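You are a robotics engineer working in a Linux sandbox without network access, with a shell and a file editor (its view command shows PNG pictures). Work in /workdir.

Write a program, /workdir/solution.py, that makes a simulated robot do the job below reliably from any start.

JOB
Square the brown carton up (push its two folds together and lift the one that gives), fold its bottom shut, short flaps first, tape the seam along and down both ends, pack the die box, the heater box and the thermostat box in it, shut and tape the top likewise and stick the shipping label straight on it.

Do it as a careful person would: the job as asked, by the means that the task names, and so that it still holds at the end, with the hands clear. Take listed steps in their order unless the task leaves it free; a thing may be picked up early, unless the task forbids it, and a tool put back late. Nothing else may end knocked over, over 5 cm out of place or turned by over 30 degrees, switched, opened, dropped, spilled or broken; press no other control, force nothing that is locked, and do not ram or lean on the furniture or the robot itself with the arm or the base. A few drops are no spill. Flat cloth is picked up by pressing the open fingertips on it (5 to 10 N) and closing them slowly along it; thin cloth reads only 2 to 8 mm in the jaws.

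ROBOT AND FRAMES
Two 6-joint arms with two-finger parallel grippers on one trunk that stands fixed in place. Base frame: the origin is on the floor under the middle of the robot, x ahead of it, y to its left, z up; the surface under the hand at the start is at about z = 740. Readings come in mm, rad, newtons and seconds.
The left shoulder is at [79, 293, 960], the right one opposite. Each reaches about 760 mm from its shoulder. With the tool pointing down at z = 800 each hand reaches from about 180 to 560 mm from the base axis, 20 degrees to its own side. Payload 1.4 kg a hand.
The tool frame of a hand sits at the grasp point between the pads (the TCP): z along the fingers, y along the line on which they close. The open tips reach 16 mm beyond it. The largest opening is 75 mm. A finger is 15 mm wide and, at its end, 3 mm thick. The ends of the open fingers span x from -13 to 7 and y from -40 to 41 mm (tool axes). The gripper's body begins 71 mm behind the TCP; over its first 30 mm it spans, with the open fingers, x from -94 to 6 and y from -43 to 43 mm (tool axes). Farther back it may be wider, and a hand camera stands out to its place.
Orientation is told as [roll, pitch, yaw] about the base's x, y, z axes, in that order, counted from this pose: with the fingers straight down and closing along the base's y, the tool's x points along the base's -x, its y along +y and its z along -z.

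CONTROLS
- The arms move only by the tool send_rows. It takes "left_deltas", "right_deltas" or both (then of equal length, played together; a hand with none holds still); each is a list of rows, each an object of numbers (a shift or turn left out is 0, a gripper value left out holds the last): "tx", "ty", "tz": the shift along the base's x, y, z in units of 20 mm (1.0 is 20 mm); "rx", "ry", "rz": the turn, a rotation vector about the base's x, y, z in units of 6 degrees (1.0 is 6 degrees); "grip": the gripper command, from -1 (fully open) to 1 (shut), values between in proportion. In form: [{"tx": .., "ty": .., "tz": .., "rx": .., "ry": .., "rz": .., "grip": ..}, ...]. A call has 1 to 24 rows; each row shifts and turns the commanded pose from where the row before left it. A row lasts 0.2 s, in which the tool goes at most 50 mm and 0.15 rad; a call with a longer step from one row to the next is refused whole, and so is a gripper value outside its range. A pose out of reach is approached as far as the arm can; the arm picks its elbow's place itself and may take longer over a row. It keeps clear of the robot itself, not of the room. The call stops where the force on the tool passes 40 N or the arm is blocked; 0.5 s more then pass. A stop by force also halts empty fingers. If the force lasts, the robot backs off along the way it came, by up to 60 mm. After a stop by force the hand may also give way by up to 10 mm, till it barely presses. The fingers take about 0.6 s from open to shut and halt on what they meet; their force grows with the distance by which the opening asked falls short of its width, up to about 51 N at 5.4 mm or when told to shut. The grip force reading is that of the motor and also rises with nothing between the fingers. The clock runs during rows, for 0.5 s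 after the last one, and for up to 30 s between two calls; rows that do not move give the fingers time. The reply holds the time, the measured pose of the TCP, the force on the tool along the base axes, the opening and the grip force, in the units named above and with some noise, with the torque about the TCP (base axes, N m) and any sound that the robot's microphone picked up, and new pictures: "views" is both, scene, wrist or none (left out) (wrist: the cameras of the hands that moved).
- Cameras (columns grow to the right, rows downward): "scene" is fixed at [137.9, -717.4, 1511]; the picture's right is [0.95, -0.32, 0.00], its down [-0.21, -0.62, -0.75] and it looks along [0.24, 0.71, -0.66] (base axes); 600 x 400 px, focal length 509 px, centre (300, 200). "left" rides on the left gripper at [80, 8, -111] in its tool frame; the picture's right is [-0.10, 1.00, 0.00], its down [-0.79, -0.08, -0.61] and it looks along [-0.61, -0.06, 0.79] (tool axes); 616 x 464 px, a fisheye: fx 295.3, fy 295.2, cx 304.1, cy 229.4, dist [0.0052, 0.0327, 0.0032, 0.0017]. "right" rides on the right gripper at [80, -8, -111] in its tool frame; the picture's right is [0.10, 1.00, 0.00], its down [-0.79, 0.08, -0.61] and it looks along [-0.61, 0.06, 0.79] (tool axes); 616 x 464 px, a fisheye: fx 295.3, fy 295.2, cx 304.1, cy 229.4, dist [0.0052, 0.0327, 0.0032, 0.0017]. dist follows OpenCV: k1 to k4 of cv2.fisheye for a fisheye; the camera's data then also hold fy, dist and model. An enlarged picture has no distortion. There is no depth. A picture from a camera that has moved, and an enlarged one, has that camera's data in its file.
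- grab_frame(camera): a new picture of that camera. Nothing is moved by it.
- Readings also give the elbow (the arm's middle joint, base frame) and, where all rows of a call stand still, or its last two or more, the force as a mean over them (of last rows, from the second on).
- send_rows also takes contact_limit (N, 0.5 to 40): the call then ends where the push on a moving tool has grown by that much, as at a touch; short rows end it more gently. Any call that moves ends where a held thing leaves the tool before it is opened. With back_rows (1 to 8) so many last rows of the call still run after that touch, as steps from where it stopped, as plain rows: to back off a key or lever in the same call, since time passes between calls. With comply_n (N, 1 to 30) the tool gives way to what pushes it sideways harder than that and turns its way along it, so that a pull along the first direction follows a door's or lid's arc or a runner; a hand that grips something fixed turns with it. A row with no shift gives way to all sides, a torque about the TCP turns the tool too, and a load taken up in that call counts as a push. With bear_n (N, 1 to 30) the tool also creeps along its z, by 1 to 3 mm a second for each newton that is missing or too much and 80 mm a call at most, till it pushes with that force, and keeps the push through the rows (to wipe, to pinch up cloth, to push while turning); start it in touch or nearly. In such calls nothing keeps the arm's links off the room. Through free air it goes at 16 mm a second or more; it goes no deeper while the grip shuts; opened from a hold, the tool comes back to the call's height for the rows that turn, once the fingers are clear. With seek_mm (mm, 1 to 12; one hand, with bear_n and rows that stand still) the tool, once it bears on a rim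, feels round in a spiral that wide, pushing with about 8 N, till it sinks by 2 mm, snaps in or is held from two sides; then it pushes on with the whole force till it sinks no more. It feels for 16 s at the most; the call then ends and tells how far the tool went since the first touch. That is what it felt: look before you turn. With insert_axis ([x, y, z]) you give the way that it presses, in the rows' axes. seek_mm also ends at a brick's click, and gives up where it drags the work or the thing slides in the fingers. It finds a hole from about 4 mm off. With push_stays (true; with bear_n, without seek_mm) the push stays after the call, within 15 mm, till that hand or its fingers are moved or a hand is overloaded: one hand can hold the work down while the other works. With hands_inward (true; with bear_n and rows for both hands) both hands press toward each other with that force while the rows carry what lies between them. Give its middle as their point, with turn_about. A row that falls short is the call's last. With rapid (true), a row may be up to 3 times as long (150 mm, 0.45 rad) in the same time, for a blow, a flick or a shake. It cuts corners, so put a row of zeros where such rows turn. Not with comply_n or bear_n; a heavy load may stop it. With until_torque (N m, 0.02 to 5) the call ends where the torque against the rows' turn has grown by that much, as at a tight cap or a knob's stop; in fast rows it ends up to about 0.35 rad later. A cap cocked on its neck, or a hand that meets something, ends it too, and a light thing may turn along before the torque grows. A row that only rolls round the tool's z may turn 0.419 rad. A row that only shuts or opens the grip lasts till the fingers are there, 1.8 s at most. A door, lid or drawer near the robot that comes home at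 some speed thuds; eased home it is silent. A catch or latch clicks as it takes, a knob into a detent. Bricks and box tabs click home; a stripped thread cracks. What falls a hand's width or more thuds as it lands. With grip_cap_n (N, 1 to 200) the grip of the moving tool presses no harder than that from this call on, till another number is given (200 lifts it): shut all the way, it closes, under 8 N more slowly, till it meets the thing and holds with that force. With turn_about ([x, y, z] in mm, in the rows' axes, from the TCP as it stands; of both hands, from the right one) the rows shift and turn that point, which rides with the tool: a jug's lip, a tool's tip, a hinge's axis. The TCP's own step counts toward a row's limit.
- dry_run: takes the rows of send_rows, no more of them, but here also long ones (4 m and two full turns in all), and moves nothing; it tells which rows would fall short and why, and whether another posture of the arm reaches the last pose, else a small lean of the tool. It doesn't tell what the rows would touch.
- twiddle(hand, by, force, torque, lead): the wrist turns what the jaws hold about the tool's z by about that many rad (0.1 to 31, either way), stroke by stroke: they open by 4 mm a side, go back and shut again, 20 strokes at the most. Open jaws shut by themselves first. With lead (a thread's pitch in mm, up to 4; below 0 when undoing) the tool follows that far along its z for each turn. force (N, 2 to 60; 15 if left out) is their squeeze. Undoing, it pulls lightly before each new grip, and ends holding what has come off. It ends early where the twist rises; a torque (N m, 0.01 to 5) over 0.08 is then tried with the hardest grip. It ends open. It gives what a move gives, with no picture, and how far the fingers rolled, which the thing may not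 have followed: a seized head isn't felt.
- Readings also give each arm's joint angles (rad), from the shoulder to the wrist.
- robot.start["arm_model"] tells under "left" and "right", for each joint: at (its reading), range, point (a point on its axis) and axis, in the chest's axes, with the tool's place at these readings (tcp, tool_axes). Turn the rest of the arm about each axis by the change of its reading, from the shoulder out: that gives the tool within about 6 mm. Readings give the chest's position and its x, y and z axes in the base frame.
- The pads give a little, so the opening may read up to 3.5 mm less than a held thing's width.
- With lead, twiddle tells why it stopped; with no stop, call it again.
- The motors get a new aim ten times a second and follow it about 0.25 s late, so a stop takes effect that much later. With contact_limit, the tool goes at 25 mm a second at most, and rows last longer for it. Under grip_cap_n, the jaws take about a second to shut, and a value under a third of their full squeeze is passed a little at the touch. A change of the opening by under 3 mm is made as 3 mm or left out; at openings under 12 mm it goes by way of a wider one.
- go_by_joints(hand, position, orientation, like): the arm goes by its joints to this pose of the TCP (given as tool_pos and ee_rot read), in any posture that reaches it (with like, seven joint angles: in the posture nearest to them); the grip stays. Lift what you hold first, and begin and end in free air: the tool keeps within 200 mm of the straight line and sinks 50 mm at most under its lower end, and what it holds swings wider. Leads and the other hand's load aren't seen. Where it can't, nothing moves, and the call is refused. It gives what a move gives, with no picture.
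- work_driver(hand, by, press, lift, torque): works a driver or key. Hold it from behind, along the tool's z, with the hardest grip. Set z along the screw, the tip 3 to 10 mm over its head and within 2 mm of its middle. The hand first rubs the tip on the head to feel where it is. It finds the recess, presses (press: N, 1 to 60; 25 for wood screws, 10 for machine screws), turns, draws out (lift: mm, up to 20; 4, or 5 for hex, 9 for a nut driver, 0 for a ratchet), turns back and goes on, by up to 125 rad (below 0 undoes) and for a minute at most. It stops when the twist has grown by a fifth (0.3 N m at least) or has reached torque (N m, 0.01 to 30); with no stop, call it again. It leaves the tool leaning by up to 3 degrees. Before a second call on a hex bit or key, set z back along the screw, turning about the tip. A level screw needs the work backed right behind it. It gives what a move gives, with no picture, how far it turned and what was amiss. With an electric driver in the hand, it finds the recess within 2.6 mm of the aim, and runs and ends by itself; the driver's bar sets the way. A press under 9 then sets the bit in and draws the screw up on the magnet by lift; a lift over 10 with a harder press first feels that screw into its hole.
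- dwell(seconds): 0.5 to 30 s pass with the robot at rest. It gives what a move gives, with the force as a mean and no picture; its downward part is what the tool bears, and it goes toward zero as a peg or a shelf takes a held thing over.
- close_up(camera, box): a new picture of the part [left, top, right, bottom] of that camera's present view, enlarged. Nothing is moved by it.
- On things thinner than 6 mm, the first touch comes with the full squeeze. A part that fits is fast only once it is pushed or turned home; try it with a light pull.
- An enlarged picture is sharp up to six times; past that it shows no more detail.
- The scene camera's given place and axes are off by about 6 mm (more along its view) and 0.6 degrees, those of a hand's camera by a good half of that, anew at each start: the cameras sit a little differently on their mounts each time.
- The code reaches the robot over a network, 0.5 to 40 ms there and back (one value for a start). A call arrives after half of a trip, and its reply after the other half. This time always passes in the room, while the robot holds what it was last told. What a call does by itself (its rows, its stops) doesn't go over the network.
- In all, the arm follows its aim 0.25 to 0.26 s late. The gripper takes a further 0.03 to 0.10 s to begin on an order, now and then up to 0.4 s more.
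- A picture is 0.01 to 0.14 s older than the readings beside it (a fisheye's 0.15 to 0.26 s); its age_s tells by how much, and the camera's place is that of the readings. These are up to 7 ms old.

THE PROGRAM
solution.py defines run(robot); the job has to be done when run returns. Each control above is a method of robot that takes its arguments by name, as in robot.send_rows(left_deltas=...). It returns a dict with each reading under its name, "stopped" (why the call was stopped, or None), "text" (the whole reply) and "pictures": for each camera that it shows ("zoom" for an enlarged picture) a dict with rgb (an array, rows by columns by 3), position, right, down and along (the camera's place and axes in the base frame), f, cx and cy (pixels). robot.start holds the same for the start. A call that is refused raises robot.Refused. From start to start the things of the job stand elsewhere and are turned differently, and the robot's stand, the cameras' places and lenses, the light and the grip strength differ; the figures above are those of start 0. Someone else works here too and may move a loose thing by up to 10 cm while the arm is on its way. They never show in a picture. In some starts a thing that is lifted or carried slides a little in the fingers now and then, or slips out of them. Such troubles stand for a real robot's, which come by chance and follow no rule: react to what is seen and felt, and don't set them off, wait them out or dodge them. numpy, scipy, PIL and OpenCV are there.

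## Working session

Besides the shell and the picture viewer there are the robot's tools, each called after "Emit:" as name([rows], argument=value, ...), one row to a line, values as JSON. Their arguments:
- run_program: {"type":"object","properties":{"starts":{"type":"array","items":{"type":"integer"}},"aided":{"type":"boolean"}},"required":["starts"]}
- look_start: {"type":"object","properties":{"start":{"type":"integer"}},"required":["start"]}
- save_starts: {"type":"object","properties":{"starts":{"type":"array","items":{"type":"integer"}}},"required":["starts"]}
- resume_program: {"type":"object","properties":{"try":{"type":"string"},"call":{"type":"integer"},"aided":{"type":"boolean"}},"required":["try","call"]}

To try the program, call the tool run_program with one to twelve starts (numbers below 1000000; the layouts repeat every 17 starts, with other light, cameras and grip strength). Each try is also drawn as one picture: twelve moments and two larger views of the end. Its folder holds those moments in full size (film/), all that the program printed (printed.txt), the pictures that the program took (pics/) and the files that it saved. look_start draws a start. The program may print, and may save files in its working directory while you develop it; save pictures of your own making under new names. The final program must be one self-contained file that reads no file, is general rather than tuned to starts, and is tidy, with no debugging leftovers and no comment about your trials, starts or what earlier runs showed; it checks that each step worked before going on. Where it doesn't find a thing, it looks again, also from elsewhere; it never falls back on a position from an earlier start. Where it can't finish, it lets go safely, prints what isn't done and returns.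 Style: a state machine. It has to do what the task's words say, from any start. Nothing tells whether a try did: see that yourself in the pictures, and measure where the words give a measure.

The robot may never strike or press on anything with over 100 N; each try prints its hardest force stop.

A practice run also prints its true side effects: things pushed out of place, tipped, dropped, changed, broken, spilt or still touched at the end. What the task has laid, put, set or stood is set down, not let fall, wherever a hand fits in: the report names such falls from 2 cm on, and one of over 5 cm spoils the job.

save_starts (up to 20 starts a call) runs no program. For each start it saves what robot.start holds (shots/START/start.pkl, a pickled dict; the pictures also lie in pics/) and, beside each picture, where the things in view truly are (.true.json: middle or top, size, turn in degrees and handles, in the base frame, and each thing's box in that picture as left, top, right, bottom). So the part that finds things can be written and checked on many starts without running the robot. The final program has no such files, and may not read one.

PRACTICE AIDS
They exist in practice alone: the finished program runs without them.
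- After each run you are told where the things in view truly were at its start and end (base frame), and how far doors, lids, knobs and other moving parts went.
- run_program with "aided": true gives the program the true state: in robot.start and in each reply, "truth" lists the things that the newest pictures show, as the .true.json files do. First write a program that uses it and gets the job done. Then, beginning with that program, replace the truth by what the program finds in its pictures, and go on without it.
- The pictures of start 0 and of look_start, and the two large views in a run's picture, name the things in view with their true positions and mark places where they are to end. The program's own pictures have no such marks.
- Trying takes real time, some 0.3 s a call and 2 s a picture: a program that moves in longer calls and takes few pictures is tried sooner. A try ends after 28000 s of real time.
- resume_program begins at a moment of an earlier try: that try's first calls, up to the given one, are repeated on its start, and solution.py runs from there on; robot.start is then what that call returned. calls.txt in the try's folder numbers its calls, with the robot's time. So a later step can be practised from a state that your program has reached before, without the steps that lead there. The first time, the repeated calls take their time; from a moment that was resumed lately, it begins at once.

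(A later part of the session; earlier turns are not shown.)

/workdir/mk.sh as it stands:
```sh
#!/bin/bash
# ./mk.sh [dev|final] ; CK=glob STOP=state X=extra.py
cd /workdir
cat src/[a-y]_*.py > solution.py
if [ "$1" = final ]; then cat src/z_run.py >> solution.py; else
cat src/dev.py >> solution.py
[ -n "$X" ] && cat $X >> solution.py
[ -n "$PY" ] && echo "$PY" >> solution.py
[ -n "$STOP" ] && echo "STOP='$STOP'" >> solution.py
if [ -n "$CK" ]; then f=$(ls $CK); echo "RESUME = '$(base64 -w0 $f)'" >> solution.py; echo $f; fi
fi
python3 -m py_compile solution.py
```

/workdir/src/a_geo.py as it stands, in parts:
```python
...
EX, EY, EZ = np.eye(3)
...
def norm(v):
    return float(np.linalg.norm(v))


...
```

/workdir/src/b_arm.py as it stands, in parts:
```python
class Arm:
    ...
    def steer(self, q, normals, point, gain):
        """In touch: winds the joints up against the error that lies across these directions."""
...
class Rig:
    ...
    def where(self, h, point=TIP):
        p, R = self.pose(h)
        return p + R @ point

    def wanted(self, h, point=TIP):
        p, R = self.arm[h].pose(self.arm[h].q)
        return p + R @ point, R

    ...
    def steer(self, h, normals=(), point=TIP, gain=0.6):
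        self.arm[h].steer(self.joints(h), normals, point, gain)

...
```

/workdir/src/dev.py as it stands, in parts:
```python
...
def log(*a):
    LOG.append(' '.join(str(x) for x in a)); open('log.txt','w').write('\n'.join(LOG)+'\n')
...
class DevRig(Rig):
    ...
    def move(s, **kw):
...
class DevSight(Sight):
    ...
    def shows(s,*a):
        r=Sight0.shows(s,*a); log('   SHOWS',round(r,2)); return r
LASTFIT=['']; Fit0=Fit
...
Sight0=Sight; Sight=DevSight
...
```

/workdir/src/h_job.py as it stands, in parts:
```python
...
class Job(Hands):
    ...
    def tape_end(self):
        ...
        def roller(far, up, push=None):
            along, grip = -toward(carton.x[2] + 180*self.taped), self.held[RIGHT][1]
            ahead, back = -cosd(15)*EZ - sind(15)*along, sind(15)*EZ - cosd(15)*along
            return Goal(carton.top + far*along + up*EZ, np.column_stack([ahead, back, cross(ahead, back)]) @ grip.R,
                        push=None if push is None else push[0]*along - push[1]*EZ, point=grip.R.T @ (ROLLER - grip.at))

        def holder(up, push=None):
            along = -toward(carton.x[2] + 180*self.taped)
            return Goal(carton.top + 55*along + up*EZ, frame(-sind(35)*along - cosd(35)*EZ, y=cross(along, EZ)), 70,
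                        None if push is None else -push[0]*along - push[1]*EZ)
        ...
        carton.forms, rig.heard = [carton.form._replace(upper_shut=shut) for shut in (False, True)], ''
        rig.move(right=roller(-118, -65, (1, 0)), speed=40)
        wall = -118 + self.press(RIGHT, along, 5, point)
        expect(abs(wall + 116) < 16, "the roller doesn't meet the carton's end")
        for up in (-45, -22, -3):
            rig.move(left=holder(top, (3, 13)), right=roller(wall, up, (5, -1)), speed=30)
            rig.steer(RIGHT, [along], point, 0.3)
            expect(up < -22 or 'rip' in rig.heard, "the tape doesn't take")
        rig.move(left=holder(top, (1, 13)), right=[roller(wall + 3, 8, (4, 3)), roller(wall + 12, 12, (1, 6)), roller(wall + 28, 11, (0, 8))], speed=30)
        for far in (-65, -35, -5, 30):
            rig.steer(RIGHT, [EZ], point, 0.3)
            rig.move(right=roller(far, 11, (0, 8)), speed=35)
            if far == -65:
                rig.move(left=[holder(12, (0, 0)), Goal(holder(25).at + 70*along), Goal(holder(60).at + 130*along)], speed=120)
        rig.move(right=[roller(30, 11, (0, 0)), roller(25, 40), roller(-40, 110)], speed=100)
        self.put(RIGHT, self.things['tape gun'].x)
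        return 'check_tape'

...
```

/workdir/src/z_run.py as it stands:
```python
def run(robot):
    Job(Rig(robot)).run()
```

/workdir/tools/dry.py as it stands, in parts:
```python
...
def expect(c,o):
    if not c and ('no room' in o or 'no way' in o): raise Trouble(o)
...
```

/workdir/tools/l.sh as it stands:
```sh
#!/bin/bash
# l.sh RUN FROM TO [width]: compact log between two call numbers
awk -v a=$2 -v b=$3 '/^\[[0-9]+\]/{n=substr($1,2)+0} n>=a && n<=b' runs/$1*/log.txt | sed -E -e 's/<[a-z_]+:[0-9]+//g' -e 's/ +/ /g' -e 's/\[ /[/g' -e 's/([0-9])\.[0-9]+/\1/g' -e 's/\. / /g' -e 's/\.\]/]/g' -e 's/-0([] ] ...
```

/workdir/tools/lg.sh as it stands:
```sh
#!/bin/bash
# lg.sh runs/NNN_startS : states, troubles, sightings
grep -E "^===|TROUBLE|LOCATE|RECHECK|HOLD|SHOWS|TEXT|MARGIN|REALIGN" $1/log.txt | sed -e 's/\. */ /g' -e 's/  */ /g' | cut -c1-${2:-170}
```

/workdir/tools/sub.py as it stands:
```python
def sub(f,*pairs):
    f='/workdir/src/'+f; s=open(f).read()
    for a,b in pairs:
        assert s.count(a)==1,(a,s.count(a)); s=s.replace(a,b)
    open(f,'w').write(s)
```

```bash
cd /workdir && tools/lg.sh runs/068_start7 110 | head -60; tools/l.sh 068 190 208 150
```

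```text
=== tape_end call 165 t289
 LOCATE carton x=[ 388 -127 -43 88 67 69 51 49 ] err=[-2 5 -1 8 0 1]
 LOCATE tape gun x=[ 403 -514 45 ] err=?
 RECHECK tape gun x=[ 402 -518 44 ] err=[-3 -4 4 -0 5] m0 88 s0 57 n126
 RECHECK carton x=[ 389 -127 -43 89 67 69 48 49 ] err=[-2 -1 2 -0 3] m0 88 s0 45 n251
 HOLD tape gun [ 4 5 -0 0 1][-0 0 4 -0 1] m0 81 s0 53 n22 true y-47 0 t89 | [3 8 0 5 6 2] y-49 t89 | [ 2 7 -1 
[191] TEXT ['heard: rip']
[192] TEXT ['heard: rip']
[193] TEXT ['heard: rip']
[194] TEXT ['heard: rip']
[196] TEXT ['heard: snap']
=== check_tape call 208 t355
 LOCATE carton x=[279 -37 -59 88 67 69 48 49 ] err=[-3 2 -0 9 0 6]
 SHOWS 0 12
=== tape_end call 210 t359
 LOCATE carton x=[280 -38 -60 89 67 69 48 49 ] err=[-2 -1 9 0 4]
 RECHECK carton x=[281 -34 -61 87 67 69 48 49 ] err=[-1 7 2 9 -0 9] m0 83 s0 20 n190
 LOCATE carton x=[ 383 -125 -44 87 67 69 48 49 ] err=[-1 9 -0 7 0 4]
 LOCATE tape gun x=[ 407 -514 46 ] err=?
 RECHECK tape gun x=[ 406 -520 45 ] err=[-3 4 -5 9 -1 ] m0 86 s0 57 n125
 RECHECK carton x=[ 383 -124 -44 89 67 69 48 49 ] err=[-2 2 -0 5 0 2] m0 95 s0 50 n275
 HOLD tape gun [5 6 0 1 0 4][-0 0 4 -0 ] m0 82 s0 57 n23 true y-49 0 t89 | [3 8 0 5 6 ] y-52 t88 | [ 2 5 -2 3 
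[254] TEXT ['heard: rip']
[255] TEXT ['heard: rip']
[258] TEXT ['heard: snap']
=== check_tape call 269 t460
 LOCATE carton x=[279 -34 -53 89 67 69 48 49 ] err=[-2 7 -1 3 0 3]
 SHOWS 0 12
=== tape_end call 271 t463
 LOCATE carton x=[280 -34 -53 89 67 69 48 49 ] err=[-2 2 -1 7 0 3]
 RECHECK carton x=[278 -34 -55 89 67 69 48 49 ] err=[-4 2 -1 6 -2 2] m0 85 s0 17 n176
 LOCATE carton x=[ 385 -125 -45 87 67 69 48 49 ] err=[-1 9 -0 8 0 4]
 LOCATE tape gun x=[ 410 -516 46 ] err=?
 RECHECK tape gun x=[ 410 -521 45 ] err=[-3 3 -5 3 -0 7] m0 86 s0 57 n124
 RECHECK carton x=[ 385 -125 -45 89 67 69 48 49 ] err=[-2 2 -0 6 0 1] m0 94 s0 50 n273
 HOLD tape gun [5 9 0 1 0 3][-0 0 -0 ] m0 79 s0 57 n22 true y-52 0 t88 | [4 0 2 5 7] y-56 t88 | [ 2 5 -2 7 0 8
[314] TEXT ['heard: rip']
[315] TEXT ['heard: rip']
[316] TEXT ['heard: rip']
[319] TEXT ['heard: snap']
=== check_tape call 331 t561
 LOCATE carton x=[278 -31 -53 88 67 69 48 49 ] err=[-2 9 -0 6 0 6]
 SHOWS 0 1
=== tape_end call 333 t565
 LOCATE carton x=[279 -32 -53 89 67 69 48 49 ] err=[-1 9 -2 0 6]
 RECHECK carton x=[278 -31 -56 89 67 69 48 49 ] err=[-3 -0 7 -1 8] m0 82 s0 16 n166
 LOCATE carton x=[ 384 -125 -46 88 67 69 48 49 ] err=[-1 7 -0 5 0 2]
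 LOCATE tape gun x=[ 415 -525 45 ] err=?
 RECHECK tape gun x=[ 415 -532 44 ] err=[-3 4 -6 8 -0 9] m0 88 s0 57 n126
 RECHECK carton x=[ 384 -125 -46 89 67 69 48 49 ] err=[-2 -0 2 -0 ] m0 96 s0 49 n277
 HOLD tape gun [5 7 0 0 1][-0 0 2 -0 ] m0 87 s0 61 n26 true y-53 0 t88 | [3 9 0 3 5 4] y-56 t88 | [ 2 3 -2 6 0
[378] TEXT ['heard: rip']
[379] TEXT ['heard: rip']
[381] TEXT ['heard: rip']
[382] TEXT ['heard: rip']
[384] TEXT ['heard: rip']
[385] TEXT ['heard: rip']
[386] TEXT ['heard: rip']
[387] TEXT ['heard: snap']
=== check_tape call 394 t664
[190] t322 press:1183 | r [473 -204 849] e[0 1 0 ] r1 F[8 -3 -4] g22
[191] TEXT ['heard: rip']
[191] t323 tape_end:1728 | l [349 -89 915] e[0 0 0] r0 F[-5 4 17] g70 | r [469 -205 865] e[-2 0 -4 ] r1 F[4 -3 -5] g22
[192] TEXT ['heard: rip']
[192] t325 tape_end:1728 | l [349 -89 915] e[0 0 0] r0 F[-5 5 18] g70 | r [471 -203 892] e[0 2 0] r1 F[1 -4 -6] g22
[193] TEXT ['heard: rip']
[193] t327 tape_end:1728 | l [349 -89 915] e[0 0 0] r0 F[-4 4 18] g70 | r [471 -204 911] e[-1 1 0] r1 F[1 -4 -6] g22
[194] TEXT ['heard: rip']
[194] t329 tape_end:1731 | l [348 -89 915] e[0 0 0] r0 F[-3 2 16] g70 | r [459 -209 919] e[7 -23 -5] r3 F[3 -1 3] g22
[195] t331 tape_end:1734 | r [453 -210 920] e[17 -38 -4] r6 F[5 -2 1] g22
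[196] TEXT ['heard: snap']
[196] t333 tape_end:1736 | l [256 3 977] e[1 2 2] r1 F[1 -2 1] g70
[197] t335 tape_end:1734 | r [359 -163 884] e[-55 -12 -40] r10 F[4 1 -3] g22
[198] t337 tape_end:1734 | r [342 -151 887] e[-49 -20 -38] r10 F[3 0 -2] g22
[199] t339 tape_end:1734 | r [323 -138 888] e[-43 -31 -37] r10 F[4 0 -2] g22
[200] t341 tape_end:1737 | r [418 -152 1022] e[0 2 -1] r1 F[-2 0 -8] g22
[202] t348 put:1387 | r [376 -589 774] e[3 -15 -1] r4 F[0 0 -3] g22
[204] t350 put:1388 | r [366 -583 774] e[0 -3 -1] r1 F[0 0 -3] g22
[205] t351 put:1388 | r [365 -579 775] e[-1 0 0] r1 F[0 1 -3] g22
[206] t352 put:1389 | r [369 -579 767] e[1 0 5] r1 F[-2 2 -2] g22
[207] t354 let_go:1381 | r [379 -572 758] e[6 1 9] r3 F[-2 2 2] g52
[208] t355 put:1392 | r [345 -603 826] e[4 2 3] r2 F[1 1 -1] g52
=== check_tape call 208 t355
```

View /workdir/runs/068_start7/film.png

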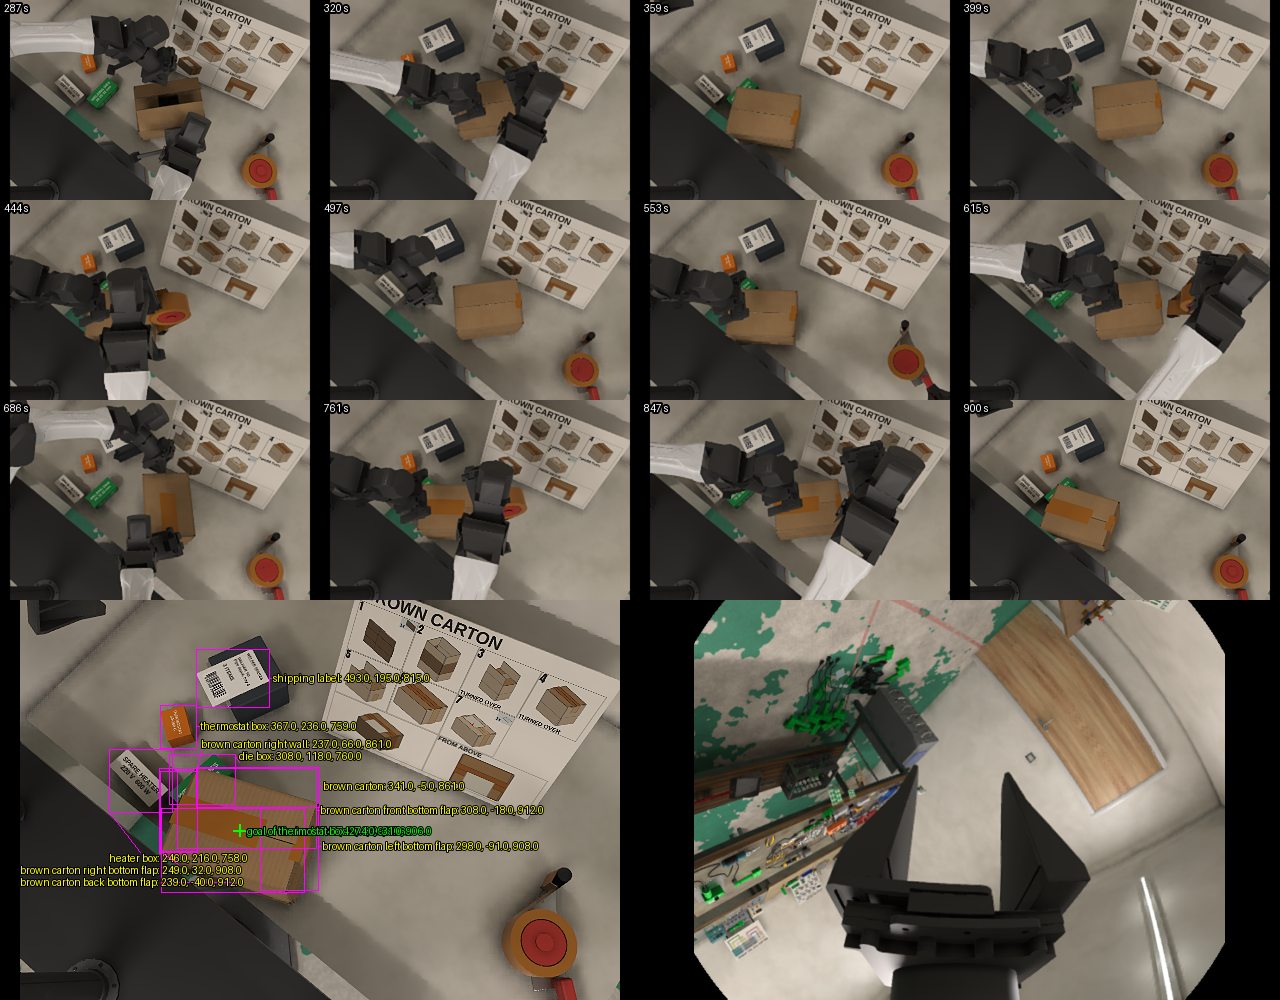

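```bash
cd /workdir && python3 - <<'E'
s=open('src/h_job.py').read()
a=s.index("        rig.move(left=holder(top, (1, 13)), right=[roller(wall + 3"); b=s.index("            if far == -65:")
s=s[:a]+'''        rig.move(left=holder(top, (0, 13)), right=[roller(wall, 6, (3, -1)), roller(wall, 18, (0, 0)), roller(wall + 20, 20)], speed=40, settle=4)
        rig.move(right=[roller(wall + 22, 12, (0, 1)), roller(wall + 22, 10, (0, 9))], speed=30)
        for far in (-65, -35, -5, 30):
            rig.steer(RIGHT, [EZ], point, 0.3)
            rig.move(right=roller(far, 10, (0, 8)), speed=35)
            expect(norm(rig.where(RIGHT, point) - rig.wanted(RIGHT, point)[0]) < 18, "the roller doesn't run along the seam")
'''+s[b:]
s=s.replace("roller(30, 11, (0, 0))","roller(30, 12, (0, 0))")
open('src/h_job.py','w').write(s)
exec(open('tools/sub.py').read())
sub('dev.py',("r=Sight0.shows(s,*a); log('   SHOWS',round(r,2)); return r","r=Sight0.shows(s,*a); log('   SHOWS',round(r,2)); r<0.9 and log('TROUBLE shows'); return r"))
E
CK=runs/064_start7/ck_0165_tape_end.pkl ./mk.sh
```

```text
runs/064_start7/ck_0165_tape_end.pkl
```

Emit:
resume_program(try="064_start7", call=165, aided=true)

```text
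start 7: the program ran to its end; ended at 1026 s after 466 calls; force stops 1, the hardest at 40 N; side effects: none; picture: runs/069_start7/film.png
truly, at the start (base frame, mm): brown carton middle [395.0, -84.0, 742.0], turned -103.0 degrees; die box middle [309.0, 111.0, 760.0], turned -2.0 degrees; brown carton inside top [351.0, -74.0, 813.0], turned -103.0 degrees; heater box middle [246.0, 216.0, 758.0], turned -96.0 degrees; thermostat box middle [367.0, 236.0, 759.0], turned -125.0 degrees; shipping label middle [493.0, 194.0, 815.0], turned -114.0 degrees; label feeder middle [517.0, 184.0, 777.0], turned -114.0 degrees; brown carton left bottom flap middle [321.0, -36.0, 748.0], turned to 0.0 degrees (shut 90.0, open 0.0); brown carton front bottom flap middle [310.0, -65.0, 742.0], turned to 0.0 degrees (shut 90.0, open 0.0); brown carton left wall middle [401.0, -55.0, 748.0], turned to 2.0 degrees (shut 90.0, open 0.0); brown carton back bottom flap middle [280.0, -201.0, 751.0], turned to 0.0 degrees (shut 90.0, open 0.0); brown carton back wall middle [364.0, -220.0, 751.0], turned to 178.0 degrees (shut 90.0, open 0.0); brown carton left top flap middle [482.0, -73.0, 748.0], turned to 0.0 degrees (shut 90.0, open 0.0); brown carton front top flap middle [479.0, -103.0, 742.0], turned to 0.0 degrees (shut 90.0, open 0.0); brown carton back top flap middle [448.0, -239.0, 751.0], turned to 0.0 degrees (shut 90.0, open 0.0); leaflet middle [675.0, -159.0, 873.0], turned -77.0 degrees
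truly, at the end (base frame, mm): brown carton middle [345.0, -179.0, 792.0], turned 137.0 degrees; die box middle [365.0, -118.0, 767.0], turned -45.0 degrees; brown carton inside top [394.0, -126.0, 748.0], turned 137.0 degrees; heater box middle [409.0, -68.0, 770.0], turned 137.0 degrees; thermostat box middle [427.0, -180.0, 766.0], turned 136.0 degrees; shipping label middle [493.0, 195.0, 815.0], turned -115.0 degrees; brown carton back top flap middle [441.0, -73.0, 879.0], turned to 1.4 degrees (shut 90.0, open 0.0); brown carton front top flap middle [348.0, -175.0, 878.0], turned to 6.8 degrees (shut 90.0, open 0.0); label feeder middle [517.0, 184.0, 777.0], turned -115.0 degrees; brown carton right top flap middle [345.0, -79.0, 847.0], turned to 77.8 degrees (shut 90.0, open 0.0); brown carton left top flap middle [441.0, -171.0, 843.0], turned to 83.4 degrees (shut 90.0, open 0.0); brown carton back wall middle [442.0, -72.0, 792.0], turned to 91.2 degrees (shut 90.0, open 0.0)
truly, parts that move: brown carton left bottom flap turns from 90 (shut) to 0 (open) degrees: 0 at the start, 0 to 90 on the way, 89.7 at the end; brown carton front bottom flap turns from 90 (shut) to 0 (open) degrees: 0 at the start, 0 to 90.3 on the way, 90 at the end; brown carton left wall turns from 90 (shut) to 0 (open) degrees: 2 at the start, 2 to 88.8 on the way, 88.8 at the end; brown carton back bottom flap turns from 90 (shut) to 0 (open) degrees: 0 at the start, 0 to 90.3 on the way, 90 at the end; brown carton back wall turns from 90 (shut) to 0 (open) degrees: 178 at the start, 91.2 to 178 on the way, 91.2 at the end; brown carton left top flap turns from 90 (shut) to 0 (open) degrees: 0 at the start, 0 to 138.5 on the way, 83.4 at the end; brown carton front top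 flap turns from 90 (shut) to 0 (open) degrees: 0 at the start, -1.5 to 19.9 on the way, 6.8 at the end; brown carton back top flap turns from 90 (shut) to 0 (open) degrees: 0 at the start, -6.1 to 9.1 on the way, 1.4 at the end
pack: the left hand was stopped: stopped in row 2 (left hand): the force on the tool passed its limit at 40 N (the readings are from after the stop); the commanded pose is now the measured one
tape end: can't find the carton
tape end: can't find the carton
calls 631 t 1026
```

```bash
cd /workdir && wc -l src/*.py && tools/lg.sh runs/069_start7
```

```text
   109 src/a_geo.py
   279 src/b_arm.py
   152 src/c_things.py
   128 src/d_space.py
   108 src/dev.py
   255 src/e_see.py
   213 src/f_sight.py
   274 src/g_skill.py
   463 src/h_job.py
    12 src/survey.py
     2 src/z_run.py
  1995 total
=== tape_end call 165 t289
 LOCATE carton x=[ 388 -127 -43 88 67 69 51 49 ] err=[-2 5 -1 8 0 1]
 LOCATE tape gun x=[ 403 -514 45 ] err=?
 RECHECK tape gun x=[ 402 -519 45 ] err=[-2 9 -4 6 -0 4] m0 87 s0 57 n125
 RECHECK carton x=[ 389 -127 -43 89 67 69 48 49 ] err=[-2 -1 2 -0 3] m0 87 s0 44 n244
 HOLD tape gun [4 1 0 0 3][-0 1 0 5 -0 1] m0 80 s0 49 n20 true y-45 0 t90 | [3 9 1 4 9] y-46 t89 | [ 3 -1 1 1 6] y-49 t89
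[194] TEXT ['heard: rip']
[195] TEXT ['heard: rip']
[196] TEXT ['heard: rip']
[199] TEXT ['heard: rip']
[201] TEXT ['heard: rip']
[202] TEXT ['heard: rip']
[203] TEXT ['heard: rip']
[204] TEXT ['heard: snap']
=== check_tape call 212 t359
 LOCATE carton x=[ 390 -126 -43 87 67 69 48 49 ] err=?
 SHOWS 1 0
=== tape_end call 214 t363
 LOCATE carton x=[ 390 -126 -43 87 0 0 0 0 ] err=?
 RECHECK carton x=[ 390 -125 -43 87 0 0 0 0 ] err=[-1 9 -0 -0 1] m0 91 s0 39 n286
 LOCATE carton x=[ 384 -128 -138 87 0 0 0 0 ] err=[-3 6 -2 1 0 2]
 RECHECK carton x=[ 391 -127 -137 87 0 0 0 0 ] err=[ 3 -1 3 1 5] m0 91 s0 23 n259
 LOCATE carton x=[ 387 -126 -225 87 0 0 0 0 ] err=[-2 7 -0 2 0 4]
 LOCATE tape gun x=[ 408 -515 46 ] err=?
 RECHECK tape gun x=[ 407 -519 45 ] err=[-2 8 -3 7 -0 6] m0 89 s0 54 n124
 RECHECK carton x=[ 388 -127 -225 87 0 0 0 0 ] err=[-1 9 -0 5 0 2] m0 93 s0 49 n259
 HOLD tape gun [ 4 4 -0 1 -0 1][ 0 0 1 -0 ] m0 85 s0 54 n23 true y-50 0 t89 | [3 9 0 9 5 4] y-54 t88 | [ 2 7 -1 5 2 1] y-54 t88
[264] TEXT ['heard: rip']
[265] TEXT ['heard: rip']
[267] TEXT ['heard: rip']
[268] TEXT ['heard: rip']
[270] TEXT ['heard: rip']
[271] TEXT ['heard: rip']
[272] TEXT ['heard: rip']
[273] TEXT ['heard: snap']
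=== check_tape call 280 t470
 LOCATE carton x=[ 388 -128 -225 87 0 0 0 0 ] err=[-2 1 -0 5 0 3]
 SHOWS 1 0
=== tip_over call 282 t472
 LOCATE carton x=[ 388 -128 -225 87 0 0 0 0 ] err=[-2 2 -0 5 0 3]
 LOCATE carton x=[ 388 -128 -225 87 0 0 0 0 ] err=[-2 3 -0 5 0 2]
 RECHECK carton x=[ 388 -127 -225 87 0 0 0 0 ] err=[-1 7 -0 2 -0 ] m0 86 s0 31 n252
 LOCATE carton x=[ 387 -124 -270 87 0 0 0 0 ] err=[-1 8 -0 7 0 4]
 RECHECK carton x=[ 387 -124 -90 87 0 0 0 0 ] err=[-1 4 -1 3 -0 1] m0 28 s0 83 n79
 LOCATE carton x=[ 337 -123 -90 87 0 0 0 0 ] err=[-3 4 3 3 0 3]
=== stand_up call 307 t506
 LOCATE carton x=[ 338 -123 -90 87 0 0 0 0 ] err=[-3 3 2 0 4]
 RECHECK carton x=[ 337 -128 -90 87 0 0 0 0 ] err=[-3 9 -1 6 0 3] m0 11 s0 62 n29
 LOCATE carton x=[ 387 -127 -92 87 0 0 0 0 ] err=[-0 5 -3 7 0 2]
=== pack call 322 t529
 LOCATE carton x=[ 386 -126 -92 87 0 0 0 0 ] err=[-0 6 -2 3 0 2]
 RECHECK carton x=[ 383 -120 -93 87 0 0 0 0 ] err=[-3 5 3 1 -0 6] m0 72 s0 49 n172
 LOCATE carton x=[ 365 -106 -130 87 0 0 0 0 ] err=[-7 3 6 3 6 4]
 RECHECK carton x=[ 373 -109 -136 87 0 0 0 0 ] err=[0 1 3 6 0 6] m0 71 s0 45 n132
 LOCATE carton x=[ 376 -117 -138 87 0 0 0 0 ] err=[-6 7 8 6 4]
 LOCATE die box x=[306 110 -2 ] err=[-3 4 -0 6 0 1]
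 RECHECK die box x=[299 111 -2 ] err=[-9 5 -0 1 0 5] m1 00 s0 82 n50
 RECHECK carton x=[ 380 -123 -143 87 0 0 0 0 ] err=[-2 4 1 8 0 6] m0 71 s0 59 n117
 HOLD die box [ 7 -0 5 0 8][ 0 15 1 0 1] m0 80 s0 28 n36 true y-137 0 t14 | [ 2 9 -1 2 2 2] y-137 t14 | [3 4 0 5 3 4] y-133 t20
 RECHECK die box x=[395 -82 37 ] err=[ 5 5 6 1 -0 4] m0 00 s0 02 n0
=== pack call 389 t633
 LOCATE carton x=[ 372 -109 -139 87 0 0 0 0 ] err=[-7 2 4 6 4 4]
 LOCATE heater box x=[241 216 -96 ] err=[-4 6 -0 4 0 2]
 RECHECK heater box x=[241 216 -95 ] err=[-4 5 -0 1 5] m1 00 s1 00 n68
[408] TEXT ['stopped in row 2 (left hand): the force on the tool passed its limit at 40 N (the readings are from after the stop); the commanded pose is now the measured o
TROUBLE the left hand was stopped: stopped in row 2 (left hand): the force on the tool passed its limit at 40 N (the readings are from after the stop); the commanded pose
=== pack call 408 t666
 REALIGN {'left'}
 LOCATE carton x=[ 373 -122 -143 87 0 0 0 0 ] err=[-6 5 -7 6 0 4]
 RECHECK carton x=[ 376 -115 -143 87 0 0 0 0 ] err=[-3 2 -1 5 -0 3] m0 84 s0 35 n198
 LOCATE carton x=[ 378 -110 -134 87 0 0 0 0 ] err=[-4 6 -2 2 0 7]
 LOCATE heater box x=[266 180 120 ] err=[-3 8 -0 1 0 1]
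 RECHECK heater box x=[265 184 119 ] err=[-5 4 4 -1 4] m0 97 s1 00 n59
 RECHECK carton x=[ 379 -109 -135 87 0 0 0 0 ] err=[-3 8 -0 8 0 2] m0 63 s0 62 n115
 HOLD heater box [ 2 8 -0 8 9 2][-0 11 8 0 ] m0 93 s0 44 n63 true y47 0 t20 | [ 1 3 -2 6 -0 6] y46 t21 | [ 4 4 -2 3 -8 1] y50 t24
[450] t729 pack:1801 MARGIN1 | l [435 -97 838] e[ 0 1 -0 8 2 7] r0 F[-3 4 -1] g45
[450] t729 pack:1801 MARGIN1 | l [435 -97 838] e[ 0 1 -0 8 2 7] r0 F[-3 4 -1] g45
[453] t736 pack:1805 MARGIN1 | l [401 -76 960] e[ 3 1 -3 2 -4 ] r1 F[ 3 -4 1] g56
 RECHECK heater box x=[ 437 -120 48 ] err=[-5 4 8 8 -2 1] m0 97 s1 00 n38
=== pack call 454 t736
 LOCATE carton x=[ 383 -112 -131 87 0 0 0 0 ] err=[-1 2 5 -0 2]
 LOCATE thermostat box x=[364 236 56 ] err=[-3 2 0 3 0 7]
 RECHECK thermostat box x=[366 239 54 ] err=[-1 2 2 9 -0 7] m1 00 s1 00 n41
 RECHECK carton x=[ 381 -118 -130 87 0 0 0 0 ] err=[-3 5 -0 6 1 1] m0 65 s0 64 n129
 HOLD thermostat box [ 0 4 -4 4 -1 8][0 3 1 9 0 3] m0 51 s0 42 n28 true y49 0 t12 | [-2 5 -4 9 -1 6] y-132 t11 | [ 1 -6 7 1 ] y-132 t11
 RECHECK thermostat box x=[ 326 -153 -130 ] err=[ 4 8 -7 9 0 1] m0 62 s0 46 n8
=== fold_short_flaps call 485 t782
 LOCATE carton x=[ 368 -119 -131 87 0 0 0 0 ] err=[ -7 2 -10 2 -0 5]
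 RECHECK carton x=[ 374 -108 -130 87 0 0 0 0 ] err=[-0 8 0 5 0 1] m0 77 s0 43 n168
 LOCATE carton x=[ 382 -124 -91 87 0 0 0 0 ] err=[-3 5 -2 5 0 1]
 LOCATE carton x=[ 384 -124 -91 87 -2 -0 -1 2 ] err=[-1 2 -2 1 -0 ]
 RECHECK carton x=[ 384 -117 -91 87 -2 -3 -2 -2 ] err=[-2 5 2 0 1] m0 84 s0 76 n261
 LOCATE carton x=[ 379 -111 -90 87 56 -3 1 -4 ] err=[-7 9 7 1 1]
 RECHECK carton x=[ 384 -117 -92 87 57 -5 -1 -3 ] err=[-1 8 4 5 -1 ] m0 82 s0 73 n255
 LOCATE carton x=[ 384 -123 -91 87 56 60 -2 -1 ] err=[-1 5 -2 0 7]
 RECHECK carton x=[ 389 -118 -89 87 54 60 -1 -2 ] err=[3 2 7 2 3] m0 83 s0 50 n229
=== fold_long_flaps call 552 t910
 LOCATE carton x=[ 379 -111 -90 87 85 80 1 -5 ] err=[-6 2 10 1 1 7]
 RECHECK carton x=[ 388 -116 -91 87 84 79 -2 -2 ] err=[2 5 5 0 5] m0 86 s0 57 n261
 LOCATE carton x=[ 398 -129 -49 87 84 82 -3 -3 ] err=[ 4 4 -5 8 -1 2]
 LOCATE carton x=[ 396 -126 -48 87 84 82 -2 -3 ] err=[ 2 1 -2 8 0 4]
 RECHECK carton x=[ 391 -122 -49 87 84 82 4 -3 ] err=[-3 1 2 -0 9] m0 84 s0 16 n191
 LOCATE carton x=[ 420 -103 -42 87 84 82 48 -1 ] err=[6 9 5 7 4]
 RECHECK carton x=[ 414 -109 -50 87 84 82 51 -2 ] err=[ 0 7 -1 1 -1 ] m0 61 s0 23 n159
=== tape_end call 606 t992
TROUBLE can't find the carton ['tape_end:1699', 'shift_carton:1265', 'locate:1939', 'locate:1107', 'expect:25']
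=== tape_end call 619 t1009
TROUBLE can't find the carton ['tape_end:1699', 'shift_carton:1265', 'locate:1939', 'locate:1107', 'expect:25']
=== tape_end call 631 t1026
```

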